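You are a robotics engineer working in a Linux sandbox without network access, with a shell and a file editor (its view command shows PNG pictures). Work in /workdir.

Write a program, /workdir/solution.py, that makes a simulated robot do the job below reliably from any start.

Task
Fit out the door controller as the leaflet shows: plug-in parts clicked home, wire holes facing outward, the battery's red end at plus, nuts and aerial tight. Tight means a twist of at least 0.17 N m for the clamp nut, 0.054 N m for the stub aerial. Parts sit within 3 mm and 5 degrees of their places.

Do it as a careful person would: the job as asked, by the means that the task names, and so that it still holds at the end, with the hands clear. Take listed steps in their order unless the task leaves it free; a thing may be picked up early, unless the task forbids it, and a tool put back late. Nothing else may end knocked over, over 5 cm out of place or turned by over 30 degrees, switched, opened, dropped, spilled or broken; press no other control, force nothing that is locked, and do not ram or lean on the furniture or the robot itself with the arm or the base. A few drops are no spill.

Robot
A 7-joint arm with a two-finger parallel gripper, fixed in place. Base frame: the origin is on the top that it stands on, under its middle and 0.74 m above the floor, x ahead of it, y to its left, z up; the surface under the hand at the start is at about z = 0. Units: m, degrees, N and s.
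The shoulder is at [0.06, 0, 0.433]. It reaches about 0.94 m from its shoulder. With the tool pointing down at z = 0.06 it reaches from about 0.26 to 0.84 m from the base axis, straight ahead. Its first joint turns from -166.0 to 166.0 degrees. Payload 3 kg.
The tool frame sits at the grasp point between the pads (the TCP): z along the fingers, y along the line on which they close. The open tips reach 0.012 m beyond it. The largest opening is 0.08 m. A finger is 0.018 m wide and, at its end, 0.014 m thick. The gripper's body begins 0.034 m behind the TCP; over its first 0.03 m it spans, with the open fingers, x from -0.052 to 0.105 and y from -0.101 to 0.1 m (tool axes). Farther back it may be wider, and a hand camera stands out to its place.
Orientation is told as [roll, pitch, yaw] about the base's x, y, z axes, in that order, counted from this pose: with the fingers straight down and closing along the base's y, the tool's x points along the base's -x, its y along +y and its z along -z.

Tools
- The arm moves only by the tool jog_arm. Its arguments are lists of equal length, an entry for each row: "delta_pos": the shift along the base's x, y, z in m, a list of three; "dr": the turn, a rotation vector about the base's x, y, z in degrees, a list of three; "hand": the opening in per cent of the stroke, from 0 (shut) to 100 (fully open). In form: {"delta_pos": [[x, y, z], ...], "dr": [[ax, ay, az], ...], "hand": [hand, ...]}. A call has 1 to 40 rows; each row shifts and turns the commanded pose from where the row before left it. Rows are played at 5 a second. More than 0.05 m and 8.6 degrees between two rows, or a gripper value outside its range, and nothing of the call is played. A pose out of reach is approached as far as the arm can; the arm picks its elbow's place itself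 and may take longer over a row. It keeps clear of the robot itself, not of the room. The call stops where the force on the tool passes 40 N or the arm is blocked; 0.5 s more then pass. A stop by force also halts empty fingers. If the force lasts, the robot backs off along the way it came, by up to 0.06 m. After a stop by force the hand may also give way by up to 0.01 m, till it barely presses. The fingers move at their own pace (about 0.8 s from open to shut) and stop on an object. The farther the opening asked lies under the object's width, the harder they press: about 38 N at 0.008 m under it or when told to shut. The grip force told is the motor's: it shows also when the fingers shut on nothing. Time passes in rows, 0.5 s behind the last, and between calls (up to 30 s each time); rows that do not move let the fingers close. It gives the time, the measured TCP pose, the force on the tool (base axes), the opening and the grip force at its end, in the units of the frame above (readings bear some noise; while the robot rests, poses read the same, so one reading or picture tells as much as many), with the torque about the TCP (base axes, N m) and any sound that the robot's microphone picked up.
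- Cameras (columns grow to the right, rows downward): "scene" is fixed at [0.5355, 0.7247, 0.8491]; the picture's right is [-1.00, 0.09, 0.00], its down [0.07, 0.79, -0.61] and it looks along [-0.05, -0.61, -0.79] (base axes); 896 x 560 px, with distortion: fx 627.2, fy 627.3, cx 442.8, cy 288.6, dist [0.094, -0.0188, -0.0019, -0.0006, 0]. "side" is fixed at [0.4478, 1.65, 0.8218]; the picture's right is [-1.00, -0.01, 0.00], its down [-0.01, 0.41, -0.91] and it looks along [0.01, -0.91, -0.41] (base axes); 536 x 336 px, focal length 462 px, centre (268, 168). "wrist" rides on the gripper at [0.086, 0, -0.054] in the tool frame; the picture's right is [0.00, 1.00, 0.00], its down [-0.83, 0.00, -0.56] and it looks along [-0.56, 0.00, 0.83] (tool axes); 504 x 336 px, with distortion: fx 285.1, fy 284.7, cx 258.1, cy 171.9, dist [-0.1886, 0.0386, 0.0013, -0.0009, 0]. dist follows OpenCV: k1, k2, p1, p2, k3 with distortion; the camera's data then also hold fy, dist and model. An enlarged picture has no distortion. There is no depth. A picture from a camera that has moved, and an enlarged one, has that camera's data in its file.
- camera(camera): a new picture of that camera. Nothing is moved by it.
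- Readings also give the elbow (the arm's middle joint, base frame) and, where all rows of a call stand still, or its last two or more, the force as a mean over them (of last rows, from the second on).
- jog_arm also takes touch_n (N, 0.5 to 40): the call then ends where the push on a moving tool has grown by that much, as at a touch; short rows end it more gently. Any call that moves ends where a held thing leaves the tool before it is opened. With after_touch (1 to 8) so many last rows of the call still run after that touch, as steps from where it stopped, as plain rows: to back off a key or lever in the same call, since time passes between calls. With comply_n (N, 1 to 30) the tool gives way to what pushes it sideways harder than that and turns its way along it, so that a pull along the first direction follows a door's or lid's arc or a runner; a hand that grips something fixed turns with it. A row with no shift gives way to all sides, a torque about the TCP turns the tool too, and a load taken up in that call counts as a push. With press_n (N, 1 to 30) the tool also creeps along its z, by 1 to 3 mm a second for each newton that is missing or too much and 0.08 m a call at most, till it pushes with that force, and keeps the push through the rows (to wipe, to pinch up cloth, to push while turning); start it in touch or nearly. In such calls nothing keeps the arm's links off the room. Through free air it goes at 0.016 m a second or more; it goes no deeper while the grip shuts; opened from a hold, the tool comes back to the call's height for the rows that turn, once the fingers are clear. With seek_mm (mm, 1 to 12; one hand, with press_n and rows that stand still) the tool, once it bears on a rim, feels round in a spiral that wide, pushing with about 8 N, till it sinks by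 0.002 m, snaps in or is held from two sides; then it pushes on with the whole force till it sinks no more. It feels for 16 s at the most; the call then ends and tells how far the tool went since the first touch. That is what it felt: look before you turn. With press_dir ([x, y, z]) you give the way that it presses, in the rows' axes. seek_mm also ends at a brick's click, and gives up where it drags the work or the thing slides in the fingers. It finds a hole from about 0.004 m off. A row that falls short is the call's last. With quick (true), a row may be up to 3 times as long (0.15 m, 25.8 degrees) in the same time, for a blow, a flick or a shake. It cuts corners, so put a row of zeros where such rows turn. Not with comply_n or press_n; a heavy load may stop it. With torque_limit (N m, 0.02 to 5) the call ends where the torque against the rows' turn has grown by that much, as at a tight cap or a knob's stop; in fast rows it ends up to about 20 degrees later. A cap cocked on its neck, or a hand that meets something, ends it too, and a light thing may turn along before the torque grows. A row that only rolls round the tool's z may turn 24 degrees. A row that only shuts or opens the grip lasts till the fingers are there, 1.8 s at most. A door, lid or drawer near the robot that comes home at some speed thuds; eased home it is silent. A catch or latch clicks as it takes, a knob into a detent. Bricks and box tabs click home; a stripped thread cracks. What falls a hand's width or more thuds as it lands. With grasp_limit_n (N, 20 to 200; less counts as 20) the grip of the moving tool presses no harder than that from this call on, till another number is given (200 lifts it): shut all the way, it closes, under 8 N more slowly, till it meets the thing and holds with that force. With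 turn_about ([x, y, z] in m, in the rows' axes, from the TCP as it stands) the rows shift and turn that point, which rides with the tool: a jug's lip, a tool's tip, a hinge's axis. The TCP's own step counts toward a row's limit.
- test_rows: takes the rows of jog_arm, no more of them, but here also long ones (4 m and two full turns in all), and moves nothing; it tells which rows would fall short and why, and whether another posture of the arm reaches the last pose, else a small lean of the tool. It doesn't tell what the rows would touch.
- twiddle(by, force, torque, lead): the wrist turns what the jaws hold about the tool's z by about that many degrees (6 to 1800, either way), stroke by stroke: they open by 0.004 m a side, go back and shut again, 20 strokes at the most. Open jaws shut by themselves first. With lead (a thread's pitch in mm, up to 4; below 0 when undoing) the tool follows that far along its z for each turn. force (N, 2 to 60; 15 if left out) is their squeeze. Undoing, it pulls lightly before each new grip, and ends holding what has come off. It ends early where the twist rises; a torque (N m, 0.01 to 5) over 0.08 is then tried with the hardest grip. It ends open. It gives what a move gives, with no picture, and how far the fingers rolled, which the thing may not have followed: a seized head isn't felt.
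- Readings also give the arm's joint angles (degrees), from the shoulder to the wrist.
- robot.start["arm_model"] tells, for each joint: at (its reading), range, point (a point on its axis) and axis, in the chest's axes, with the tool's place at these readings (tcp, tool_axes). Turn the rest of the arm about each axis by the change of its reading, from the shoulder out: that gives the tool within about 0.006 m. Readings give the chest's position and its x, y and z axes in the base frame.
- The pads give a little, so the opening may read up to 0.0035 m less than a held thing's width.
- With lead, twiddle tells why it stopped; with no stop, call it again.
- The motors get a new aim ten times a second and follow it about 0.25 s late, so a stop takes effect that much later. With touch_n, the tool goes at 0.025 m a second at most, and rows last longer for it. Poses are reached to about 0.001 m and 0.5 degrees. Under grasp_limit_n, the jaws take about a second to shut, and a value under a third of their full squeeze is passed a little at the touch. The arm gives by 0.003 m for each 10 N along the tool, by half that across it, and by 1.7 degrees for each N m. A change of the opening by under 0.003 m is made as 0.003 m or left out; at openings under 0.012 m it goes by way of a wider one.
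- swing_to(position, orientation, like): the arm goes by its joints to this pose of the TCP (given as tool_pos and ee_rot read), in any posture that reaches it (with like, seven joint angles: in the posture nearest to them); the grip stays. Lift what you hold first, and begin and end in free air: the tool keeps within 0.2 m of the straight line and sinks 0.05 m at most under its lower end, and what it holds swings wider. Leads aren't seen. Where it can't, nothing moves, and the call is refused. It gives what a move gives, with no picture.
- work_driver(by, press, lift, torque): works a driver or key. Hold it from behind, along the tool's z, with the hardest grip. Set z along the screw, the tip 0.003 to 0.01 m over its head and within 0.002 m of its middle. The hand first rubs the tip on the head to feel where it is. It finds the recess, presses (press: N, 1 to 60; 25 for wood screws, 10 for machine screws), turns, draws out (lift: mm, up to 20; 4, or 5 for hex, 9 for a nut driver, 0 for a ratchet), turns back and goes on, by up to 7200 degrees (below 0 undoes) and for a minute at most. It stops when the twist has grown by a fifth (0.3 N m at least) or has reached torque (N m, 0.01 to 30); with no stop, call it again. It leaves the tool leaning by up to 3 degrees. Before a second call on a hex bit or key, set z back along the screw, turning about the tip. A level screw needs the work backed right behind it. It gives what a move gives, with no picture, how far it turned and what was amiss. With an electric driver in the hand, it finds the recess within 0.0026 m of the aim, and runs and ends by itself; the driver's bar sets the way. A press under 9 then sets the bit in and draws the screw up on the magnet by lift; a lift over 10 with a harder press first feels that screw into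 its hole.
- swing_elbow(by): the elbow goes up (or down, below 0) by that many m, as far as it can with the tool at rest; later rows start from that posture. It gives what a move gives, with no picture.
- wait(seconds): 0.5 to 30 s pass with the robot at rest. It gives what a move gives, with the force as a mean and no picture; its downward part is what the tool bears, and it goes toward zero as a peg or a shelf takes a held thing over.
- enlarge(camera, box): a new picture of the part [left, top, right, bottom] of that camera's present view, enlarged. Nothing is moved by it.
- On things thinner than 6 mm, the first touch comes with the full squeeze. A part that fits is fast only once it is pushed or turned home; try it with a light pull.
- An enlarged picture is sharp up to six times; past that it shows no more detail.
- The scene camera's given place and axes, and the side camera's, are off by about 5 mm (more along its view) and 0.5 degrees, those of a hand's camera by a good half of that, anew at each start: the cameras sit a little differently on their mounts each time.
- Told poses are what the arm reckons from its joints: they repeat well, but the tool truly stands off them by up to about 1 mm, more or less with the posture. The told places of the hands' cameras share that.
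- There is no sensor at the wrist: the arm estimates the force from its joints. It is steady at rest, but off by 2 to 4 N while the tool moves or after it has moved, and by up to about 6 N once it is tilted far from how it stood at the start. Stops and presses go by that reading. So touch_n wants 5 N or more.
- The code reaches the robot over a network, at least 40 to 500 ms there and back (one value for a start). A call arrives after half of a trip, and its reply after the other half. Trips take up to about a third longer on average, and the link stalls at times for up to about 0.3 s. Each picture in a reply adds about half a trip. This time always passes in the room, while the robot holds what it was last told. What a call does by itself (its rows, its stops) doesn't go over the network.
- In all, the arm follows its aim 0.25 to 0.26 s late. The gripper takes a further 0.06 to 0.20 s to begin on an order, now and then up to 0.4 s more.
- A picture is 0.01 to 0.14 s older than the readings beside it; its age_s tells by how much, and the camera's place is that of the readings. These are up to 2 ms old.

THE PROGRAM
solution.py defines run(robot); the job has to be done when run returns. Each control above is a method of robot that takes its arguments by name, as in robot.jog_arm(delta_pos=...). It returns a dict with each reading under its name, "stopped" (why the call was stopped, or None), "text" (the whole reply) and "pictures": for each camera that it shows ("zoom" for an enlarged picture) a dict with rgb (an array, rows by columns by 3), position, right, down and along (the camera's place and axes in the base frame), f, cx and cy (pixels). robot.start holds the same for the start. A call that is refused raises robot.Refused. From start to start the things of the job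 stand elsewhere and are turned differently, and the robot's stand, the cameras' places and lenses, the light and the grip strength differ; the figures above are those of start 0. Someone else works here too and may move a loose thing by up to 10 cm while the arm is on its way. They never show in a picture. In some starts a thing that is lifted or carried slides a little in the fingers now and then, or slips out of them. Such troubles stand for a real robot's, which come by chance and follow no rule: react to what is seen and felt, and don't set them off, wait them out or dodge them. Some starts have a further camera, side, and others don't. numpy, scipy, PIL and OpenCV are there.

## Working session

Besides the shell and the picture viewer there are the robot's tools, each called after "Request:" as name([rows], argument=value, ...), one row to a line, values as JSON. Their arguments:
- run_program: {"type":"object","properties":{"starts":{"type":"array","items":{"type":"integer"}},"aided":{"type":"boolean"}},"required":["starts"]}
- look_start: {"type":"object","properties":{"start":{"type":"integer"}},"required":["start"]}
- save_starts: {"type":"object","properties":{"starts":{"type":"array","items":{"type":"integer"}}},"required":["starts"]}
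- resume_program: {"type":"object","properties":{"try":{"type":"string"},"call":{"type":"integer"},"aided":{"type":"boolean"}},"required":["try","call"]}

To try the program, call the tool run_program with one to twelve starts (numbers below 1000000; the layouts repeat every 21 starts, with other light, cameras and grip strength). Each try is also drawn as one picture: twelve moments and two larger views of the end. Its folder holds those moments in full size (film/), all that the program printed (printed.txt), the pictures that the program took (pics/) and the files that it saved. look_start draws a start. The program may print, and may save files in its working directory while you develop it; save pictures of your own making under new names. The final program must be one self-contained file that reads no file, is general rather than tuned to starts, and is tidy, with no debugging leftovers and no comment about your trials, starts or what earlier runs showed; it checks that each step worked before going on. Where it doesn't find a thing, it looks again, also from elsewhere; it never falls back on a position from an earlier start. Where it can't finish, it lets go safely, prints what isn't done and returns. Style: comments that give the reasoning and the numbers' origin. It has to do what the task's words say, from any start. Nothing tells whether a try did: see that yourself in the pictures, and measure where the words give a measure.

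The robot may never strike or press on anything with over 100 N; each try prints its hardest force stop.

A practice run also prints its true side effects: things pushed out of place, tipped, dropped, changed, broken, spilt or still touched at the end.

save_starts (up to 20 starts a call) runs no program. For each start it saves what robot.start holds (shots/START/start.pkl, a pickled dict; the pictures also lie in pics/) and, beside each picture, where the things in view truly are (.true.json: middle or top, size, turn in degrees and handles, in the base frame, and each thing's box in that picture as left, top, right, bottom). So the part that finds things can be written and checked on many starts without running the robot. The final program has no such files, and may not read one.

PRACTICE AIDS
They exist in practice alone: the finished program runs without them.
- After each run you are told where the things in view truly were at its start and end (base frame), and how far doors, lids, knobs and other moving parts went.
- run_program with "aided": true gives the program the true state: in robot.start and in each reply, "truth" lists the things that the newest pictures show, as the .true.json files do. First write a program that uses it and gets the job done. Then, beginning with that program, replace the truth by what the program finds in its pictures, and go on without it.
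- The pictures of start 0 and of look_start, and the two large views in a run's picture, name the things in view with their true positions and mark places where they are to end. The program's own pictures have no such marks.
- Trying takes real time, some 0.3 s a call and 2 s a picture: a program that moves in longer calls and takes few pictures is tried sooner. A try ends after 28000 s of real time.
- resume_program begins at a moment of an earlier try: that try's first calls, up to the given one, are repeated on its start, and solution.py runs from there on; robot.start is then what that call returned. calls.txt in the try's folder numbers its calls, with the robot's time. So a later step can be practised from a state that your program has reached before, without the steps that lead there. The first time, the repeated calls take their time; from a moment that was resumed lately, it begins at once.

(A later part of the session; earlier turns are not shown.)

```bash
cd /workdir && cat src/k_plan.py
```

```text
# ---------------------------------------------------------------- choosing grasps

# The pad's face in the tool's x and z: its middle and half its size.
PAD_MIDDLE, PAD_HALF = 3 * MM, 8.75 * MM
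# How much wider than the part the jaws stand: to take it, and to let go of it between neighbours.
TAKING, LEAVING = 0.008, 0.004
STEEPEST = 62  # degrees; with more lean the hand would meet the table before the fingers do


class Grasps:
    """All ways to hold a kind of part: TCP poses in its frame, turned in steps of 5 degrees about the closing axis."""

    def __init__(self, kind):
        rows = []
        for group, ((axis, block), sign, angle) in enumerate(itertools.product(kind.grips, (1, -1), range(0, 360, 5))):
            size, centre = np.r_[block[:2], block[3] - block[2]] * MM, Z * np.mean(block[2:]) * MM
            up = X if axis[2] else Z
            side, along = np.cross(up, axis), turn(axis, angle) @ -up
            R = np.c_[np.cross(sign * axis, along), sign * axis, along]
            extents = abs(size @ side), size @ up
            face = np.array([u * extents[0] * side + v * extents[1] * up for u, v in itertools.product(np.linspace(-0.45, 0.45, 10), repeat=2)])
            # The pads may sit off the face's middle, towards the hand, to keep the finger tips off the ground.
            offsets = []
            for direction, extent in zip((side, up), extents):
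                steps = np.arange(0, extent / 2 + 1.4 * PAD_HALF, np.clip(extent / 7, MM, 6 * MM))
                square = abs(along @ direction) < 0.2
                offsets.append(np.outer(np.r_[steps, -steps[1:]] if square else -np.sign(along @ direction) * steps, direction))
            pads = (offsets[0][:, None] + offsets[1]).reshape(-1, 3)
            touched = (np.abs((face - pads[:, None]) @ R[:, ::2]) < PAD_HALF).all(-1)
            area = extents[0] * extents[1] / (170 * MM ** 2)
            share = np.minimum(touched.mean(1) * max(area, 1), 1)
            # A grip far from the middle lets the part's weight, or the push into its seat, turn it between the pads.
            lever = touched @ face / np.maximum(touched.sum(1), 1)[:, None]
            lever = np.abs(lever @ side) + 0.3 * np.abs(lever @ up)
            palm = (kind.shape.corners @ along).min() - (centre + pads) @ along + PAD_MIDDLE > -0.028
            cost = 0.8 * (1 - share) ** 2 + 25 * lever + 0.3 * max(1 - area, 0)
            for k in np.flatnonzero((share > 0.2) & palm):
                rows.append((pose(centre + pads[k] - PAD_MIDDLE * along, R), size @ axis, group, cost[k]))
        self.T, self.width, self.group, self.cost = (np.array(column) for column in zip(*rows))


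grasps = functools.cache(Grasps)


def spread(width, slack):
    """The opening round a part. Under 12 mm the jaws would go by way of a wider one."""
    return max(width + slack, 0.013)


def crowding(room, T, width, opening, shut_room=None):
    """A cost for each TCP pose: zero with plenty of room round hand and fingers, infinite where they would touch."""
    cost = np.full(len(T), np.inf)
    i = np.flatnonzero(room.gap(T, np.vstack([fingers(opening, FINGER.corners), HAND_OUTLINE]), 1) > 0.0007)
    i = i[room.gap(T[i], fingers(opening, FINGER_SKIN), 1) > 0.0007]
    i = i[(shut_room or room).gap(T[i], fingers(width, FINGER_SKIN[FINGER_SKIN[:, 1] < 3 * MM]), 0) > 0.0005]
    body = room.gap(T[i], HAND_SKIN, 5)
    i, body = i[body > 0.0025], body[body > 0.0025]
    tips = room.gap(T[i], fingers(opening, FINGER_SKIN[FINGER_SKIN[:, 2] > -0.012]), 3)
    cost[i] = 0.3 * np.clip(1 - tips / 0.003, 0, 1) + 0.5 * np.clip(1 - body / 0.012, 0, 1) ** 2
    return cost


def fit(room, ways, T, slack, allowed=True, shut_room=None, reach=True):
    """The cost of each grasp on a part at T (one pose, or one for each grasp)."""
    hands = T @ ways.T
    cost = np.full(len(hands), np.inf, np.float32)
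    usable = allowed & (hands[:, 2, 2] < -np.cos(np.radians(STEEPEST))) & (np.abs(hands[:, 2, 1]) < 0.4)
    for width in np.unique(ways.width[usable]):
        i = np.flatnonzero(usable & (ways.width == width))
        cost[i] = crowding(room, hands[i], width, spread(width, slack), shut_room)
    i = np.flatnonzero(np.isfinite(cost))
    if reach and len(i):
        # Grasps of one attitude lie within a few mm of each other, so the arm is tried for the farthest of them.
        i = i[np.argsort(-np.linalg.norm(hands[i, :3, 3] - room.joints.shoulder, axis=1))]
        _, first, member = np.unique(ways.group[i], return_index=True, return_inverse=True)
        cost[i] += room.reach(hands[i[first]])[1][member]
    return cost


def tipped(kind, ways, T, degrees):
    """For each grasp, the part's pose when it is set down short of T by a tilt that spares the hand as much lean."""
    hands = T @ ways.T
    axes = hands[:, :3, 1] * np.sign(hands[:, 2, :1])
    poses = np.tile(T, (len(hands), 1, 1))
    poses[:, :3, :3] = Rotation.from_rotvec(np.radians(degrees) * axes).as_matrix() @ T[:3, :3]
    poses[:, :3, 3] = apply(T, kind.shape.middle) - poses[:, :3, :3] @ kind.shape.middle
    return grounded(kind.shape, poses, apply(T, kind.shape.corners)[:, 2].min())


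class Stage:
    """A way to lay a part down on open ground, and what each grasp costs there to put it and to take it."""

    # A part that is let go up to 10 degrees short of its rest falls into it; the narrowest, a plug's nose, tips at 14.
    TILTS = np.array([0, 5, 10])

    def __init__(self, kind, T, guess=None):
        self.kind, self.T, self.sure = kind, T, False
        if guess:
            self.put, self.take = guess.put, guess.take

    def work_out(self, room, allowed=True, reach=True):
        ways = grasps(self.kind)
        self.take = fit(room, ways, self.T, TAKING, allowed, reach=reach)
        leaning = allowed & ((self.T @ ways.T)[:, 2, 2] > -0.87)
        puts = [self.take] + [fit(room, ways, tipped(self.kind, ways, self.T, tilt), TAKING, leaning, reach=reach) + 0.003 * tilt ** 2 for tilt in self.TILTS[1:]]
        self.put, self.tilt, self.sure = np.min(puts, 0), self.TILTS[np.argmin(puts, 0)], reach
        if not reach:
            # Until the arm has been tried on it, a stage is taken to cost a little more than a good one does.
            self.put, self.take = self.put + 0.3, self.take + 0.3
        return self


@functools.cache
def open_stages(kind):
    """The part's rests on an empty table. A fuse or card on its blades is no rest."""
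    empty = Room(None, (0, 0))
    rests = [up for up in kind.rests if up[2] < 1 or kind not in (RED_FUSE, PURPLE_FUSE, CARD)]
    return [Stage(kind, grounded(kind.shape, pose(-upright(up) @ kind.shape.middle, upright(up)), 0)).work_out(empty, reach=False) for up in rests]


def stages_for(kind, room, board, spots):
    """The ways to lay a part down for a new grasp: at the open spots, and for the card across the wide nests."""
    stages = [Stage(kind, pose(spot, turn(Z, yaw)) @ stage.T, stage) for spot in spots for yaw in range(0, 360, 30) for stage in open_stages(kind)]
    # Flat on the table, the card is too low for pads that lean far enough to stand it up. Its chips, 19.6 mm up, bridge a nest.
    for (_, x, y, _, width, top), yaw in itertools.product(NESTS if kind is CARD else (), (90, -90)):
        if width > 10:
            T = board @ pose(np.array([x, y, top + 2.6]) * MM, turn(Z, yaw) @ upright(Y)) @ pose(-Z * 19.6 * MM)
            stages.append(Stage(kind, T).work_out(room, reach=False))
    return stages


def variants(kind, T):
    """The poses that describe the same part; for a round one, starting from that with its x level."""
    if kind.same is ALL_ROUND and abs(T[2, 2]) < 0.998:
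        T = T @ pose(R=turn(Z, -np.degrees(np.arctan2(T[2, 0], T[2, 1]))))
    return [T @ S for S in kind.same]


def seat_costs(kind, room, seat):
    """The cost of each grasp for the move into the seat, for each of the poses in which the part fits it."""
    ways = grasps(kind)
    lean = np.degrees(np.arccos(np.abs(ways.T[:, 2, 2]).clip(0, 1)))
    if kind.fixing == 'screw':
        # The wrist turns about the tool's own axis, so that has to be the thread's.
        allowed = (lean < 1) & (np.hypot(ways.T[:, 0, 3], ways.T[:, 1, 3]) < 0.1 * MM)
    else:
        allowed = lean < (STEEPEST if kind.fixing == 'click' else 21)
    seats = [seat @ S for S in kind.same]
    return seats, np.array([fit(room, ways, T, LEAVING, allowed) + lean / 70 for T in seats], np.float32)


# hand is the TCP pose at which the jaws shut, from `opening` to about `width`; grasp is that pose in the part's frame.
# goal is the part's next pose, in its seat if `seats`; it is None where the part is only to be brought into the open.
Move = collections.namedtuple('Move', 'hand width opening grasp goal seats')


def reluctance(hands, shunned):
    """A cost for being like one of the TCP poses that have failed before."""
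    return sum((0.7 * (np.abs(hands - hand) < [0.2, 0.2, 0.2, 0.012]).all((1, 2)) for hand in shunned), np.zeros(len(hands)))


def plan(part, room, room_with, seat, stages, shunned, stops_left):
    """The first move of the cheapest way to take a part to its seat, laying it down at most `stops_left` times; or None."""
    kind, ways = part.kind, grasps(part.kind)
    seats, into = seat_costs(kind, room, seat)
    into += [reluctance(T @ ways.T, shunned) for T in seats]
    starts = variants(kind, part.T)
    out = np.array([fit(room_with, ways, T, TAKING, shut_room=room) + reluctance(T @ ways.T, shunned) for T in starts])
    own, seated = (ways.cost + 1).astype(np.float32), into.min(0)
    for _ in range(60):
        put, take = np.array([stage.put for stage in stages]), np.array([stage.take for stage in stages])
        # held[n][g] is the cost from holding the part by grasp g to its seat with at most n stops, lying[n][k] from stage k.
        held, lying = [seated], []
        for _ in range(stops_left):
            lying.append((take + (own + held[-1])).min(1))
            held.append(np.minimum(seated, (put + lying[-1][:, None]).min(0)))
        total = out + own + held[-1]
        if not np.isfinite(total.min()):
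            return None
        start, first = np.unravel_index(total.argmin(), total.shape)
        g, stops = first, []
        for n in reversed(range(stops_left)):
            if held[n + 1][g] >= seated[g]:
                break
            stops.append(stages[(put[:, g] + lying[n]).argmin()])
            g = (stops[-1].take + own + held[n]).argmin()
        doubtful = [stage for stage in stops if not stage.sure]
        if not doubtful:
            goal = tipped(kind, ways, stops[0].T, stops[0].tilt[first])[first] if stops else seats[into[:, first].argmin()]
            width, grasp = ways.width[first], ways.T[first]
            return Move(starts[start] @ grasp, width, spread(width, TAKING), grasp, goal, not stops)
        stage = doubtful[0].work_out(room, np.isfinite(doubtful[0].put))
        stage.put += reluctance(stage.T @ ways.T, shunned)
    return None


def snatch(part, room, room_with, shunned):
    """A move that only gets a part out of a tight place, the hand turned and tilted in any way that fits in there; or None.

    The pads need not meet its faces squarely: they turn it to themselves, or hold it by two corners.
    """
    shape = part.kind.shape
    rims = [(piece, piece.rim(max(shape.radius / 9, 1.5 * MM))) for piece in shape.pieces]
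    # A point on an edge is listed once for each of the faces that meet there.
    faces = [(rim, piece.planes, np.nonzero(np.abs(rim @ piece.planes[:, :3].T + piece.planes[:, 3]) < 0.01 * MM)) for piece, rim in rims]
    points = apply(part.T, np.vstack([rim[i] for rim, _, (i, _) in faces])) - part.middle
    normals = np.vstack([planes[k, :3] for _, planes, (_, k) in faces]) @ part.T[:3, :3].T
    offsets = np.linspace(-1, 1, 13) * max(shape.radius - 0.005, 0.009)
    backs = np.array([-1.5, 0, 1, 2, 3, 4, 5, 6, 7, 8, 9, 10, 12, 14]) * MM + max(points[:, 2].max() - 0.012, 0)
    attitudes = list(itertools.product(range(0, 360, 10), (0, 5, 15, 30, 45, -5, -15, -30), (0, 10, -10, 15, -15, 20, -20)))
    turns, rows = np.array([spin(2, yaw) @ spin(1, lean) @ spin(0, roll) @ DOWN for yaw, lean, roll in attitudes]), []
    for k, ((_, lean, roll), R) in enumerate(zip(attitudes, turns)):
        # The part's extent between the fingers, for each place of the pads: of all of it, and with the pads' last few mm left out.
        # A face that slopes by over 40 degrees would be squeezed out from between them, and so gives no firm hold.
        sides = np.zeros((3, 2, len(offsets), len(backs)))
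        for (n, (rim, tip, square)), (m, s) in itertools.product(enumerate(((-1, -1, 0), (1.5, 1.5, 0.76), (0, 5, 0))), enumerate((1, -1))):
            x, y, z = (points[s * normals @ R[:, 1] >= square] @ R).T
            inside = (np.abs(x - offsets[:, None, None]) < PAD_HALF - rim * MM) & (z + backs[:, None] < PAD_HALF - tip * MM)
            sides[n, m] = np.where(inside, s * y, -1).max(-1, initial=-1)
        width, firm, deep = sides.sum(1).clip(0)
        askew = np.degrees(np.arccos(np.abs(R[:, 1] @ part.T[:3, :3]).max()))
        # Where the part is widest at the pads' very rim, the squeeze tends to drive it out; a long one swings wide as it turns.
        cost = (150 * (width - firm) + 0.5 * (1 - deep / np.maximum(width, MM)) + 20 * (np.abs(offsets)[:, None] + np.abs(backs))
                + askew * shape.radius + abs(lean) / 200 + abs(roll) / 50)
        i, j = np.nonzero((firm > 0.7 * width) & (firm > 0.004) & (width < 0.06))
        tcp = np.c_[offsets[i], (sides[0, 0] - sides[0, 1])[i, j] / 2, -backs[j] - PAD_MIDDLE]
        rows.append(np.c_[cost[i, j], width[i, j], part.middle + tcp @ R.T, np.full(len(i), k)])
    rows = np.vstack(rows)
    rows, best, least = rows[rows[:, 0].argsort()], None, np.inf
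    for chunk in np.array_split(rows, len(rows) // 6000 + 1):
        hands = np.tile(pose(), (len(chunk), 1, 1))
        hands[:, :3, 3], hands[:, :3, :3] = chunk[:, 2:5], turns[chunk[:, 5].astype(int)]
        own, widths = chunk[:, 0] + reluctance(hands, shunned), np.round(chunk[:, 1] / 0.002) * 0.002
        for width, slack in itertools.product(np.unique(widths[own < least]), (0.016, 0.01, 0.006)):
            i = np.flatnonzero((widths == width) & (own < least))
            cost = own[i] + crowding(room_with, hands[i], 0.7 * width, spread(width, slack), room) + 0.15 * (slack < TAKING)
            i, cost = i[cost < least], cost[cost < least]
            if len(i):
                cost += room.reach(hands[i])[1]
                if cost.min() < least:
                    hand, least = hands[i[cost.argmin()]], cost.min()
                    best = Move(hand, width, spread(width, slack), inv(part.T) @ hand, None, False)
    return best
```

```bash
cd /workdir && cat src/f_arm.py src/e_room.py
```

```text
# ---------------------------------------------------------------- moving and taking pictures

class Trouble(Exception):
    """A step did not go as planned."""


class Slipped(Trouble):
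    """The part has left the fingers."""


STROKE = 0.08
GIVE = 0.3 * MM  # how far the arm gives along the tool for each newton
# The battery's 5 N and the force reading's error make up to 9 N at rest and 14 N on the move; the chassis lifts at 16 N.
BURDEN, PULL = 10.5, 15


class Arm:
    """The robot's controls in terms of poses, with the latest readings.

    T is the TCP's measured pose; aim is the commanded one, which rows start from. T wanders round it by some tenths of a mm.
    """

    def __init__(self, robot):
        self.robot, self.joints = robot, Joints(robot.start)
        self.load, self.clicked = np.zeros((0, 3)), False
        self.read(robot.start)
        self.asked = self.opening
        lens = robot.start['pictures']['wrist']
        self.lens = np.array([[lens['f'], 0, lens['cx']], [0, lens.get('fy', lens['f']), lens['cy']], [0, 0, 1]])
        self.distortion, self.frame = np.array(lens.get('dist', np.zeros(5)), float), np.array(lens['rgb'].shape[1::-1])
        self.mount = inv(self.T) @ self.told_camera(lens)
        self.correction = pose()

    @staticmethod
    def told_camera(picture):
        U, _, V = np.linalg.svd(np.array([picture['right'], picture['down'], picture['along']]).T)
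        return pose(picture['position'], U @ V)

    def read(self, reply, aim=None):
        """Takes in the reply to a move that was aimed at a pose. Gives why it ended early, or an empty text."""
        self.T = pose(reply['tool_pos'], Rotation.from_euler('xyz', reply['ee_rot'], degrees=True).as_matrix() @ DOWN)
        self.q, self.opening, self.burden = np.array(reply['joint angles']), reply['opening'], -reply['ft_force'][2]
        self.clicked |= 'snap' in str(reply.get('heard'))
        self.stopped = reply.get('stopped') or 'out of reach' * ('out of reach' in reply.get('text', ''))
        self.aim = self.T if self.stopped or aim is None else aim
        if len(self.load) and self.asked == 0 and ('left the tool' in self.stopped or self.opening < 0.002):
            raise Slipped('the part slipped out of the fingers')
        return self.stopped

    def slide(self, T, speed=0.025, **options):
        """A straight move at the opening last asked for. Gives why it ended early, or an empty text."""
        start, step = self.aim, difference(T, self.aim)
        # Five rows a second, and at most 6 degrees in a row.
        count = int(np.clip(np.ceil(max(np.linalg.norm(step[:3]) * 5 / speed, np.degrees(np.linalg.norm(step[3:])) / 6)), 1, 40))
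        self.read(self.robot.jog_arm(delta_pos=[(step[:3] / count).tolist()] * count, dr=[np.degrees(step[3:] / count).tolist()] * count,
                                     hand=[float(np.clip(100 * self.asked / STROKE, 0, 100))] * count, **options), T)
        if 'as much as was asked' in self.stopped and step[:3].any():
            # After a touch the commanded pose stays on the line, as far along as the tool got.
            self.aim = nudged(start, step * ((self.T - start)[:3, 3] @ step[:3]) / (step[:3] @ step[:3]))
        return self.stopped

    def jaws(self, opening):
        self.asked = opening
        self.slide(self.aim)

    def sink(self, T, force, speed=0.025):
        """Feels its way down to T. Gives the height that is left."""
        left = np.inf
        # The estimated force can mistake the joints' friction for a touch, but hardly twice at one height.
        for _ in range(4):
            before, stopped = left, self.slide(T, speed, touch_n=force)
            left = self.T[2, 3] - T[2, 3]
            if not stopped or left < MM or before - left < 0.7 * MM:
                break
        return left

    def push(self, T, force):
        """Presses down towards T with about that force, and eases off again. Gives the height that is left."""
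        # A stop comes 0.3 s late; at 8 mm/s that is 8 N more.
        if not self.slide(shifted(T, -Z * (MM + force * GIVE)), 0.008, touch_n=min(force, 40)):
            left = self.T[2, 3] - T[2, 3]
            self.slide(shifted(self.aim, Z * (self.T[2, 3] - self.aim[2, 3])), 0.05)
            return left
        return self.T[2, 3] - T[2, 3]

    def outline(self):
        """Points of the fingers and of what they hold, in the tool's frame."""
        return np.vstack([fingers(self.opening, FINGER_SKIN[::2]), self.load])

    def headroom(self, room, T):
        """How far the hand has to rise from T to be well over everything."""
        return 0.024 - room.gap(T[None], np.vstack([HAND_SKIN, self.outline()]), 15)[0]

    def lift(self, height):
        """Straight up. Tells whether the hand got there; it tries twice, since a single jolt in the force means nothing."""
        T = shifted(self.aim, Z * height)
        for _ in range(2):
            if self.slide(T, touch_n=PULL) in ('', 'out of reach') or self.burden > BURDEN:
                return self.burden <= BURDEN
        return False

    def rise(self, room, least=0.0):
        """Up by `least`, or as far as it takes to be well over everything."""
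        height = max(least, self.headroom(room, self.T))
        if height > 0.004 and not self.lift(height):
            raise Trouble('the hand is held back')

    def swing(self, T, q, halvings=3):
        angles = Rotation.from_matrix(T[:3, :3] @ DOWN).as_euler('xyz', degrees=True)
        try:
            self.read(self.robot.swing_to(position=T[:3, 3].tolist(), orientation=angles.tolist(), like=q.tolist()), T)
        except self.robot.Refused:
            # A long swing past the straight wrist is refused. So it goes the same way in halves, and at last in a straight line.
            if halvings:
                half = (self.q + q) / 2
                self.swing(self.joints.chain(half)[0], half, halvings - 1)
                self.swing(T, q, halvings - 1)
            else:
                self.slide(T, 0.06)
        if self.stopped:
            raise Trouble(f'stopped on the way: {self.stopped}')

    def travel(self, room, T, q):
        """Through free air to the TCP pose T, in the posture q. Tells whether there is a way."""
        self.rise(room)
        way = room.low_route(self.q, q, self.outline()) if len(self.load) else None
        if way is None:
            way = room.route(self.q, q, self.outline())
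        if way is not None:
            for posture in [leg for ends in zip([self.q, *way], way) for leg in self.joints.legs(*ends)][:-1]:
                self.swing(self.joints.chain(posture)[0], posture)
            self.swing(T, q)
        return way is not None

    def pixel(self, point):
        """Where a point lies in the wrist camera's raw picture, and its distance along the view."""
        c = apply(inv(self.T @ self.mount @ self.correction), point)
        if c[2] < 0.02 or np.hypot(c[0], c[1]) > 1.3 * c[2]:
            return np.full(2, -1.0), c[2]
        return cv2.projectPoints(c[None], np.zeros(3), np.zeros(3), self.lens, self.distortion)[0].ravel(), c[2]

    def photo(self, point, radius):
        """An enlarged picture of a ball round a point."""
        centre, distance = self.pixel(point)
        # Past six times an enlargement shows no more.
        size = self.frame * np.clip(2 * radius * self.lens[1, 1] / max(distance, 0.02) / self.frame[1], 1 / 6, 1)
        return self.enlarge(np.clip(centre - size / 2, 0, self.frame - size), size)

    def quarters(self):
        """All that the wrist camera sees, in four pictures that overlap a little."""
        return [self.enlarge(0.46 * self.frame * corner, 0.54 * self.frame) for corner in itertools.product((0, 1), repeat=2)]

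    def enlarge(self, corner, size):
        box = np.r_[corner, corner + size].round().astype(int).tolist()
        picture = self.robot.enlarge(camera='wrist', box=box)['pictures']['zoom']
        # The robot counts pixels from the picture's corner, this program from the first pixel's middle.
        view = View(picture['rgb'], picture['f'], [picture['cx'] - 0.5, picture['cy'] - 0.5], self.told_camera(picture))
        view.told, view.T = view.T, view.T @ self.correction
        # The arm goes on settling by up to 1 mm after a move, so the camera's pose is the newest news of the tool's.
        self.T = view.told @ inv(self.mount)
        view.blockers = [(FINGER, self.T @ side @ pose(Y * self.opening / 2)) for side in TWO_WAYS]
        return view

    def look_at(self, room, point, distance, earlier=(), apart_by=35.0, steepest=45.0, rolls=()):
        """Brings the wrist camera to face a point, from a direction at least `apart_by` degrees from the `earlier` ones.

        rolls are earlier directions of the picture's right, which the new one has to differ from. Tells whether it got there.
        """
        rays = [Z] + [turn(Z, a) @ turn(Y, tilt) @ Z for tilt in (20, 33, 45) if tilt <= steepest for a in range(0, 360, 30)]
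        rays = np.array([r for r in rays if all(r @ unit(e) < np.cos(np.radians(apart_by)) for e in earlier)]).reshape(-1, 3)
        cameras = []
        for far in distance * np.array([1.0, 1.25, 1.6]):
            # What stands beside the point must not hide the point's surroundings either.
            round_it = point + 0.015 * np.array([Z / 2, X, Y, -X, -Y])[:, None]
            clear = room.in_sight(point + far * rays, round_it).sum(0)
            for ray in rays[clear >= max(clear.max(initial=0) - 1, 2)]:
                right = unit(np.cross(Y, ray))
                facing = np.c_[right, np.cross(-ray, right), -ray]
                cameras += [pose(point + far * ray, facing @ spin(2, roll)) for roll in range(0, 360, 30)]
        cameras = np.array([c for c in cameras if all(c[:3, 0] @ r < 0.55 for r in rolls)]).reshape(-1, 4, 4)
        T = cameras @ inv(self.mount)
        free = (room.gap(T, np.vstack([HAND_OUTLINE, FLANGE.corners, fingers(STROKE, FINGER.corners), self.load]), 15) > 0.04) & (T[:, 2, 2] < -0.4)
        T, cameras = T[free], cameras[free]
        q, cost = room.reach(T, self.q, 15.0)
        cost += 1.2 * (np.linalg.norm(cameras[:, :3, 3] - point, axis=1) / distance - 1)
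        return any(self.travel(room, T[k], q[k]) for k in np.argsort(cost)[:6] if np.isfinite(cost[k]))


# ---------------------------------------------------------------- what is in the hand's way

class Room:
    """The height of everything on the table, on a 1 mm grid round `centre`.

    A height map has no overhangs, so wherever the hand is free it can also rise straight up.
    """

    CELLS, UNIT = 1400, 0.1 * MM

    def __init__(self, joints, centre, things=(), heights=None, lid=0.0):
        self.joints, self.centre = joints, np.asarray(centre)[:2]
        self.origin = self.centre - self.CELLS * MM / 2
        self.heights = np.zeros((self.CELLS, self.CELLS), np.int16) if heights is None else heights.copy()
        self.spread = {0: self.heights}
        # The lid is the height of whatever may stand anywhere without being known.
        self.lid = lid
        for shape, T in things:
            for piece in shape.pieces:
                self.stamp(piece, T)

    def with_things(self, things, lid=0.0):
        return Room(self.joints, self.centre, things, self.heights, lid)

    def spots(self, every=1):
        """The middles of the cells, at their heights."""
        x, y = np.meshgrid(*(self.origin[:, None] + (np.arange(0, self.CELLS, every) + 0.5) * MM), indexing='ij')
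        return np.stack([x, y, self.heights[::every, ::every] * self.UNIT], -1)

    def stamp(self, piece, T):
        corners = (apply(T, piece.corners)[:, :2] - self.origin) / MM
        (i0, j0), (i1, j1) = np.clip([np.floor(corners.min(0)), np.ceil(corners.max(0))], 0, self.CELLS).astype(int)
        x, y = self.origin[0] + (np.arange(i0, i1)[:, None] + 0.5) * MM, self.origin[1] + (np.arange(j0, j1) + 0.5) * MM
        top, bottom = np.full((i1 - i0, j1 - j0), 2.0), np.full((i1 - i0, j1 - j0), -2.0)
        for a, b, c, d in piece.planes @ inv(T):
            level = -(a * x + b * y + d) / (c if abs(c) > 1e-6 else 1e-6)
            top, bottom = (np.minimum(top, level), bottom) if c > -1e-6 else (top, np.maximum(bottom, level))
        patch = self.heights[i0:i1, j0:j1]
        patch[:] = np.maximum(patch, np.where(top >= bottom, top / self.UNIT, 0))

    def height(self, points, margin=0):
        """The greatest height within `margin` mm of each point."""
        if margin not in self.spread:
            size = 2 * margin + 1
            disc = cv2.getStructuringElement(cv2.MORPH_ELLIPSE if margin < 9 else cv2.MORPH_RECT, (size, size))
            self.spread[margin] = cv2.dilate(self.heights, disc)
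        cell = ((points[..., :2] - self.origin) / MM).astype(np.int32).clip(0, self.CELLS - 1)
        return self.spread[margin][cell[..., 0], cell[..., 1]] * self.UNIT

    def gap(self, T, points, margin):
        """For each pose, how far the points carried by it stay above everything within `margin` mm of them."""
        batches = (place(T[i:i + 200], points) for i in range(0, len(T), 200))
        gaps = [(p[..., 2] - np.maximum(self.height(p, margin), self.lid)).min(-1) for p in batches]
        return np.concatenate(gaps) if gaps else np.zeros(0)

    def arm_gap(self, q):
        """How far the arm stays from itself and, up to the wrist, from the room; the last link counts as part of the hand."""
        if 'balls' not in self.spread:
            coarse = self.heights.reshape(self.CELLS // 10, 10, -1, 10).max((1, 3)) * self.UNIT
            distance = np.maximum(np.hypot(*np.mgrid[-8:9, -8:9]) * 0.01 - 0.02, 0)
            cap = np.sqrt(np.maximum(BALL ** 2 - distance ** 2, 0))
            self.spread['balls'] = ndimage.grey_dilation(coarse, footprint=distance <= BALL, structure=cap, mode='nearest')
        T, balls = self.joints.chain(q)
        cell = ((balls[..., :-2, :2] - self.origin) / 0.01).astype(int).clip(0, self.CELLS // 10 - 1)
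        above = (balls[..., :-2, 2] - np.maximum(self.spread['balls'][cell[..., 0], cell[..., 1]], self.lid + BALL)).min(-1)
        return np.minimum(above, self.joints.self_gap(q, T, balls))

    def postures(self, T, near, step):
        """Postures for each TCP pose, and their costs (infinite if not free); `near` favours short moves."""
        q = self.joints.postures(T, step)
        cost = np.nan_to_num(self.joints.strain(q), nan=np.inf)
        if near is not None:
            way = np.abs(q - near)
            cost = cost + np.nan_to_num(way.max(-1) / 250 + way.sum(-1) / 1500)
        # Where there are many poses, only the cheapest dozen of each are worth the test for collisions.
        order = np.argsort(cost, 1)[:, :max(12, 600 // max(len(T), 1))]
        q, cost = np.take_along_axis(q, order[..., None], 1), np.take_along_axis(cost, order, 1)
        real = np.isfinite(cost)
        gap = self.arm_gap(q[real])
        cost[real] += np.where(gap > 0.008, 0.5 * np.maximum(1 - gap / 0.035, 0), np.inf)
        return q, cost

    def reach(self, T, near=None, step=10.0):
        """The best posture for each TCP pose, and its cost."""
        q, cost = self.postures(T, near, step)
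        best = cost.argmin(1)
        return q[np.arange(len(T)), best], cost[np.arange(len(T)), best]

    def approach(self, T, height, near):
        """Up to three unlike postures, the best first, at a height over the TCP pose T, from which the arm can sink to it."""
        (low, high), cost = self.postures(np.array([T, shifted(T, Z * height)]), near, 3.0)
        change = np.nan_to_num(np.abs(high[:, None] - low).max(-1), nan=np.inf)
        total, found = cost[1] + np.where(change < 15 + 250 * height, cost[0] + change / 40, np.inf).min(1), []
        while len(found) < 3 and np.isfinite(total.min()):
            found.append(high[total.argmin()])
            total[np.abs(high - found[-1]).max(1) < 30] = np.inf
        return found

    def way_is_free(self, q0, q1, load):
        """Whether hand, load (points in the tool's frame) and arm stay clear while the joints run evenly from q0 to q1."""
        share = np.linspace(0, 1, int(np.abs(q1 - q0).max() / 1.5) + 3)[:, None]
        q = q0 + share * (q1 - q0)
        T = self.joints.chain(q)[0]
        # The ends may be as tight as they are; away from them the way has to be wide.
        from_end = np.minimum(np.abs(q - q0).max(1), np.abs(q - q1).max(1))
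        points, arm = np.vstack([HAND_SKIN, load]), self.arm_gap(q)
        tight, wide = self.gap(T[from_end <= 4], points, 4), self.gap(T[from_end > 4], points, 15)
        return ((tight > min(tight[0] - 0.002, 0.003)).all() and (wide > 0.02).all()
                and (arm > np.minimum(min(arm[0] - 0.002, 0) + 0.001 * from_end, 0.01)).all())

    def low_route(self, q0, q1, load):
        """Postures from q0 to q1 that keep the load low and over the table, in case it slips out; None if they are not free."""
        legs = int(np.abs(q1 - q0).max() / 30) + 1
        share = np.linspace(0, 1, 8 * legs + 1)[:, None]
        even = q0 + share * (q1 - q0)
        T = self.joints.chain(even)[0]
        # The hand turns as evenly running joints would turn it, but goes straight, only keeping its distance from the robot.
        line = (T[0, :3, 3] + share * (T[-1, :3, 3] - T[0, :3, 3]) - self.joints.shoulder)[:, :2]
        out = np.linalg.norm(line, axis=1)
        T[:, :2, 3] = self.joints.shoulder[:2] + line * np.maximum(min(out[0], out[-1], 0.38) / out, 1)[:, None]
        ends = T[[0, -1], 2, 3]
        T[:, 2, 3] = ndimage.maximum_filter1d(T[:, 2, 3] + 0.032 - self.gap(T, np.vstack([HAND_SKIN, load]), 15), 17)
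        found = self.joints.postures(T[::8], 2.0)
        way = found[np.arange(legs + 1), np.nan_to_num(((found - even[::8, None]) ** 2).sum(-1), nan=np.inf).argmin(1)]
        # Straight up at the start, or straight down at the end, only where that is more than a little.
        first, last = T[[0, -1], 2, 3] - ends < 0.012
        way = np.vstack([q0, way[int(first):legs + 1 - int(last)], q1])
        if np.isfinite(way).all() and all(np.abs(b - a).max() < 75 and self.way_is_free(a, b, load) for a, b in zip(way, way[1:])):
            return way[1:]
        return None

    def route(self, q0, q1, load):
        """The postures to swing through from q0 to q1: straight if that is free, else up, over and down."""
        nodes = [q0, q1]
        ends = self.joints.chain(np.array(nodes))[0]
        for rise in (0.05, 0.13, 0.25):
            for q, T in zip((q0, q1), ends):
                found, cost = self.reach(shifted(T, rise * Z)[None], q, 4.0)
                nodes += [found[0]] if np.isfinite(cost[0]) else []
        # Easy postures with the hand 0.4 m over the table, 0.42 m out, join whatever else cannot be joined.
        bearings = np.degrees(np.arctan2(*(ends[:, 1::-1, 3] - self.joints.shoulder[1::-1]).T))
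        nodes += [np.array([bearing, -15, 0, 140, 0, 55, roll]) for bearing, roll in
                  zip(np.linspace(*bearings, 3), np.linspace(q0[6], q1[6], 3))]
        # Postures strewn between the ends and those lead out of tight corners.
        rng = np.random.default_rng(0)
        share = rng.random((40, 7)) / 2 + rng.random((40, 1)) / 2
        strewn = np.vstack([q + share * (easy - q) for q, easy in ((q0, nodes[-3]), (q1, nodes[-1]))])
        gap = self.gap(self.joints.chain(strewn)[0], np.vstack([HAND_OUTLINE, FLANGE.corners, load]), 15)
        nodes = np.vstack([nodes, strewn[(gap > 0.06) & (self.arm_gap(strewn) > 0.025)][::4]])
        seconds = 1 + np.abs(nodes[:, None] - nodes).max(-1) / 40
        free = {}
        while True:
            time, before = dijkstra(seconds, indices=0, return_predecessors=True)
            if not np.isfinite(time[1]):
                return None
            way = [1]
            while way[0] != 0:
                way.insert(0, before[way[0]])
            for a, b in zip(way, way[1:]):
                if (a, b) not in free:
                    free[a, b] = self.way_is_free(nodes[a], nodes[b], load)
                if not free[a, b]:
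                    seconds[a, b] = np.inf
                    break
            else:
                return nodes[way[1:]]

    def in_sight(self, eyes, points, clear=0.03):
        """Which eyes have a free line to which points (the two broadcast), not counting its last `clear` m."""
        way = eyes - points
        along = clear + np.linspace(0, 1, 30) ** 1.7 * (np.linalg.norm(way, axis=-1, keepdims=True) - clear)
        line = points[..., None, :] + unit(way)[..., None, :] * along[..., None]
        past_robot = np.linalg.norm(line[..., :2] - self.joints.shoulder[:2], axis=-1) > 0.09
        return ((line[..., 2] > self.height(line, 4)) & past_robot).all(-1)
```

```bash
cd /workdir && cat src/g_board.py src/i_table.py
```

```text
# ---------------------------------------------------------------- finding the board and truing the camera

def outline(view, points):
    """The filled outline of a convex body in a picture, ready for cv2 with four bits after the point."""
    return cv2.convexHull((view.project(points).clip(-3000, 3000) * 16).astype(np.int32))


def uncovered(view):
    """The pixels that the fingers leave free."""
    free = np.ones(view.rgb.shape[:2], np.uint8)
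    for shape, T in view.blockers:
        cv2.fillConvexPoly(free, outline(view, apply(T, shape.middle + 1.08 * (shape.corners - shape.middle))), 0, shift=4)
    return free


def sample(view, image, points):
    """The values of an image, laid over the view's picture, at a grid of points; zero outside it."""
    uv = view.project(points).astype(np.float32)
    return cv2.remap(image, uv[..., 0], uv[..., 1], cv2.INTER_LINEAR)


def tones(rgb):
    """Brightness and greenness, as logarithms so that light and colour cast only add a constant."""
    r, g, b = np.moveaxis(np.log(np.asarray(rgb, np.float32) + 0.03), -1, 0)
    return np.stack([(r + g + b) / 3, 3 * (g - (r + b) / 2)], -1)


def match_board(views, guess, cell, half_size, search, turns):
    """The board's pose whose plan, drawn from above, best matches the views. Gives it and the correlation."""
    half = (np.array(half_size) / cell).astype(int)
    plan = np.empty((*(8 * half[::-1]), 3), np.float32)
    plan[:] = COLOURS['mat']
    for piece in sorted(BOARD.pieces + CHASSIS.pieces, key=lambda p: p.high[2]):
        corners = cv2.convexHull(((piece.corners[:, :2] / cell + half) * 4 * 16 - 8).astype(np.int32))
        cv2.fillConvexPoly(plan, corners, COLOURS[piece.paint], shift=4)
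    plan = tones(cv2.resize(plan, tuple(2 * half), interpolation=cv2.INTER_AREA))
    n = int(search / cell) + half.max()
    grid = np.stack([*np.meshgrid(*[(np.arange(-n, n) + 0.5) * cell] * 2), np.full((2 * n, 2 * n), 0.016)], -1)
    grid, total, weight = apply(guess, grid), 0, 1e-9
    for view in views:
        steepness = unit(view.eye - grid)[..., 2:].astype(np.float32)
        share = steepness ** 8 * sample(view, uncovered(view), grid)[..., None]
        smooth = cv2.GaussianBlur(view.rgb, (0, 0), max(0.4 * cell * view.f / view.eye[2], 0.5))
        total, weight = total + share * sample(view, smooth, grid) / 255, weight + share
    top, found = tones(total / weight + 0.4 * (weight < 1e-8)), []
    for angle in turns:
        turned = cv2.warpAffine(top, cv2.getRotationMatrix2D((n - 0.5, n - 0.5), float(angle), 1), (2 * n, 2 * n), borderMode=cv2.BORDER_REPLICATE)
        _, score, _, corner = cv2.minMaxLoc(cv2.matchTemplate(turned, plan, cv2.TM_CCOEFF_NORMED))
        found.append((score, angle, *((corner + half - n) * cell)))
    score, angle, x, y = max(found)
    return guess @ pose(R=turn(Z, angle)) @ pose((x, y, 0)), score


def level(T):
    """The nearest pose with z straight up."""
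    return pose(T[:3, 3], turn(Z, np.degrees(np.arctan2(T[1, 0] - T[0, 1], T[0, 0] + T[1, 1]))))


def calibrate(T, stations, correction, joints):
    """Fits the chassis' pose and the wrist camera's true place on its mount together.

    Each station is a posture and the views from it; the stations differ in tilt and roll.
    """
    # The camera is told to be off by some 3 mm and 0.3 degrees; the chassis lies level.
    # The joints' zeros are unknowns too: 0.08 degrees on each makes the 1 mm that the tool is told to be off by.
    known = np.r_[np.full(3, 1 / 0.004), np.full(3, 1 / 0.006), 0, 0, 0, 1 / 0.001, 1 / 0.001, 0, np.full(7, 1 / 0.0014)] ** 2
    # However well a picture fits, the model of the chassis is good to about 0.15 mm and 0.08 degrees only.
    wobble = np.diag(np.repeat([0.00015, 0.0014], 3) ** 2)
    for sigmas in ((5, 4, 3, 3, 2, 2, 2, 1.4, 1.4, 1, 1, 0.7), (2, 1.4, 1, 1, 0.7, 0.7, 0.5, 0.5), (0.7, 0.5, 0.5, 0.4, 0.3, 0.3, 0.25)):
        terms = []
        for q, views in stations:
            told = views[0].told
            for view in views:
                view.T = view.told @ correction
            seen, info = refine(CHASSIS, T, views, sigmas, (T, belief(15, 1.0, 5.0)))
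            # Moving the camera is, to the picture, moving the chassis the other way.
            G = np.hstack([-np.kron(np.eye(2), told[:3, :3]), np.eye(6), -joints.leverage(q, T)])
            G[:3, 3:6] = np.cross(T[:3, 3] - views[0].eye, told[:3, :3].T).T
            terms.append((G, np.linalg.solve(np.eye(6) + info @ wobble, info), difference(seen, T)))
        trust = np.ones(len(stations))
        for _ in range(6):
            A = np.diag(known) + sum(w * G.T @ W @ G for w, (G, W, _) in zip(trust, terms))
            b = sum(w * G.T @ W @ d for w, (G, W, d) in zip(trust, terms))
            step = np.linalg.solve(A, b - known * np.r_[difference(correction, pose()), difference(T, level(T)), np.zeros(7)])
            # A station whose fit went astray loses its say.
            trust = np.array([1 / (1 + (d - G @ step) @ W @ (d - G @ step) / 20) for G, W, d in terms])
        # The chassis is kept where the arm, as it reckons its own pose, finds it on average.
        correction, T = nudged(correction, step[:6]), nudged(T, np.mean([G[:, 6:] @ step[6:] for G, _, _ in terms], 0))
    return level(T), correction


def agreement(shape, T, view, sigma, blockers=()):
    """The length of the shape's edges in sight, and how much of it the picture shows within sigma (mm)."""
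    index = shape.visible(T, view, blockers)
    if len(index) < 4:
        return np.zeros(2)
    found, offset, _, length = match(shape, T, view, index, sigma * MM)
    return np.array([length.sum(), (np.minimum(found / 0.6, length) * np.exp(-0.5 * (offset / (1.5 * sigma * MM)) ** 2)).sum()])


def find_board(arm):
    """Looks round from high up, then at the chassis. Gives the board's pose to a few mm, and the views."""
    # The leaflet, 0.27 m high, is the tallest thing on the table; till it is found it may be anywhere.
    room = Room(arm.joints, (0.35, 0), [(PEDESTAL, pose())], lid=0.27)
    arm.asked = STROKE
    arm.slide(shifted(arm.aim, Z * max(0.4 - arm.T[2, 3], 0)), 0.2)
    wide = []
    for bearings, reach in (((0, -55, 55), 0.42), ((25, -25, -80, 80), 0.52)):
        for bearing in bearings:
            T = pose(arm.joints.shoulder * [1, 1, 0], turn(Z, bearing)) @ pose((reach, 0, 0.47), turn(Y, 20) @ DOWN)
            arm.travel(room, T, room.reach(T[None], arm.q)[0][0])
            wide.append(arm.enlarge(np.zeros(2), arm.frame))
        board, _ = match_board(wide, pose((0.35, 0, 0)), 6 * MM, (0.42, 0.18), 0.5, range(0, 360, 3))
        middle = apply(board, [0, 0, 0.02])
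        if arm.look_at(room, middle, 0.4, steepest=20) or arm.look_at(room, middle, 0.4):
            board, score = match_board([arm.photo(middle, 0.13)], board, 1.5 * MM, (0.15, 0.09), 0.04, np.arange(-5, 5.1, 0.5))
            # The chassis' plan correlates by about 0.8 with its picture, and by far less with anything else.
            if score > 0.55:
                return board, wide + [arm.enlarge(np.zeros(2), arm.frame)]
    raise Trouble('the chassis is not to be seen')


# ---------------------------------------------------------------- the table from above

CELL = 3 * MM
# The cells of the plan in the board's frame, at about half the height of a part that lies on the table.
CELLS = np.stack([*np.meshgrid(np.arange(-220, 220) * CELL, np.arange(-160, 140) * CELL), np.full((300, 440), 0.012)], -1)


def disc(diameter):
    return cv2.getStructuringElement(cv2.MORPH_ELLIPSE, (int(diameter / CELL) | 1,) * 2)


def sight(view, grid, room):
    """How well a view shows each cell: best from straight above, not at all behind the fingers or something tall."""
    coarse = room.in_sight(view.eye, grid[2::4, 2::4]).astype(np.uint8)
    free = cv2.resize(cv2.erode(coarse, None), grid.shape[1::-1], interpolation=cv2.INTER_NEAREST)
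    return (unit(view.eye - grid)[..., 2] ** 4 * free * sample(view, uncovered(view), grid) * view.shows(grid, 4)).astype(np.float32)


def table_and_clutter(views, white, board, room):
    """The cells of the table top, and how far each cell lies inside the rim of loose cloth or another big coloured thing."""
    grid = apply(board, CELLS * [1, 1, 0])
    weight, mat, plain = np.full(grid.shape[:2], 1e-9), 0, 0
    for view in views:
        share = sight(view, grid, room)
        shade = shades(sample(view, cv2.GaussianBlur(view.rgb, (0, 0), 1.5), grid) / white)
        green = (misfit(shade, 'mat') < 2.5) & (shade[..., 2] > 0.06)
        weight, mat, plain = weight + share, mat + share * green, plain + share * (green | (np.hypot(shade[..., 1], shade[..., 2]) < 0.16))
    mat = cv2.morphologyEx((mat > 0.5 * weight).astype(np.uint8), cv2.MORPH_OPEN, disc(0.03))
    table = cv2.fillConvexPoly(np.zeros_like(mat), cv2.convexHull(cv2.findNonZero(mat)), 1)
    # No part is wide enough to hold a disc of 45 mm; the circuit board is green but known.
    coloured = (plain < 0.15 * weight) & (weight > 1e-6) & (room.height(grid, 8) < 0.015)
    heap = cv2.morphologyEx(cv2.morphologyEx(coloured.astype(np.uint8), cv2.MORPH_CLOSE, disc(0.01)), cv2.MORPH_OPEN, disc(0.045))
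    return cv2.erode(table, disc(0.02)) > 0, CELL * cv2.distanceTransform(heap, cv2.DIST_L2, 5)


def heaped(inside):
    """The height of cloth: domes as high as half their width, with sides no steeper than 2 to 1, and 0.16 m at most."""
    domes = [r ** 2 - (CELL * ndimage.distance_transform_edt(inside < r)) ** 2 for r in np.arange(0.01, min(inside.max(), 0.16), 0.005)]
    return np.minimum(2 * inside, np.sqrt(np.max([0 * inside] + domes, 0)))


def strange_edges(view, things):
    """An image that marks the edges which none of the known things explains."""
    scale = view.f / view.eye[2] * MM
    known = 1 - uncovered(view)
    for shape, T in things:
        if shape is BOARD:
            # The second piece is the label, whose print is no news.
            cv2.fillConvexPoly(known, outline(view, apply(T, shape.pieces[1].corners)), 1, shift=4)
            for piece in shape.pieces:
                for a, b in view.project(apply(T, piece.edges)).clip(-9000, 9000).astype(int).tolist():
                    cv2.line(known, a, b, 1)
        else:
            cv2.fillConvexPoly(known, outline(view, apply(T, shape.corners)), 1, shift=4)
    u, v = view.edges[0].round().astype(int).T
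    image = np.zeros(known.shape, np.float32)
    image[v, u] = view.edges[2] * scale * (cv2.dilate(known, np.ones((2 * int(2.5 * scale) + 1,) * 2, np.uint8))[v, u] == 0)
    return cv2.GaussianBlur(image, (0, 0), 1.5 * scale)


class Glance:
    """What a view shows on the cells of the plan, set against the things that never move."""

    def __init__(self, view, white, board, things, room):
        grid = apply(board, CELLS)
        grid[..., 2] = np.maximum(grid[..., 2], np.minimum(room.height(grid), 0.03))
        share = sight(view, grid, room)
        self.view, self.cells = view, np.nonzero(share)
        self.pixels = tuple(view.project(grid[self.cells]).round().astype(np.int16).T[::-1])
        shade, ground = backdrop(view, white, things, 2.5 * MM * view.f / view.eye[2])
        self.share, self.shade, self.ground = share[self.cells], shade[self.pixels], ground[self.pixels]
        # The folds of coloured cloth are edges too, but of no part.
        self.edges = strange_edges(view, things)[self.pixels] * (np.abs(self.shade[:, 1]) < 0.16)


def trace(kind, glances, others, likely):
    """A plan of how much each cell looks like a part of this kind, leaving out the other parts that are known.

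    likely weighs the cells by whether a part can lie there at all.
    """
    total, weight = np.zeros(CELLS.shape[:2]), np.full(CELLS.shape[:2], 0.02)
    for glance in glances:
        view = glance.view
        covered = np.zeros(view.rgb.shape[:2], np.uint8)
        for shape, T in others:
            cv2.fillConvexPoly(covered, outline(view, apply(T, shape.middle + (shape.corners - shape.middle) * (1 + 0.009 / shape.size))), 1, shift=4)
        # Grey, white and black parts hardly stand out from the board and its shadows, so their edges have to count too.
        found = np.maximum(likeness(glance.shade, glance.ground, kind.paint), 0) + 4 * kind.pale * glance.edges
        total[glance.cells] += glance.share * found * (1 - covered[glance.pixels])
        weight[glance.cells] += glance.share
    # A spot of the part's size counts, a wide patch such as a cloth does not.
    size, mean = 0.4 * kind.shape.radius / CELL, likely * total / weight
    return cv2.GaussianBlur(mean, (0, 0), size) - cv2.GaussianBlur(mean, (0, 0), 2.5 * size)


def find_leaflet(views, board):
    """The leaflet stands behind the board, facing it; its outline in the views tells just where."""
    flat = np.diag(np.array([0.03, 0.03, 1e-4, 1e-3, 1e-3, 0.07]) ** -2.0)
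    fits = []
    for x in (-0.04, 0, 0.04):
        guess = board @ pose((x, 0.19, 0))
        T = refine(LEAFLET, guess, views, (12, 12, 9, 9, 6, 6, 4, 4, 3, 3, 2, 2), (guess, flat))[0]
        fits.append((sum(agreement(LEAFLET, T, view, 2.0)[1] for view in views), x, T))
    return max(fits)[2]
```

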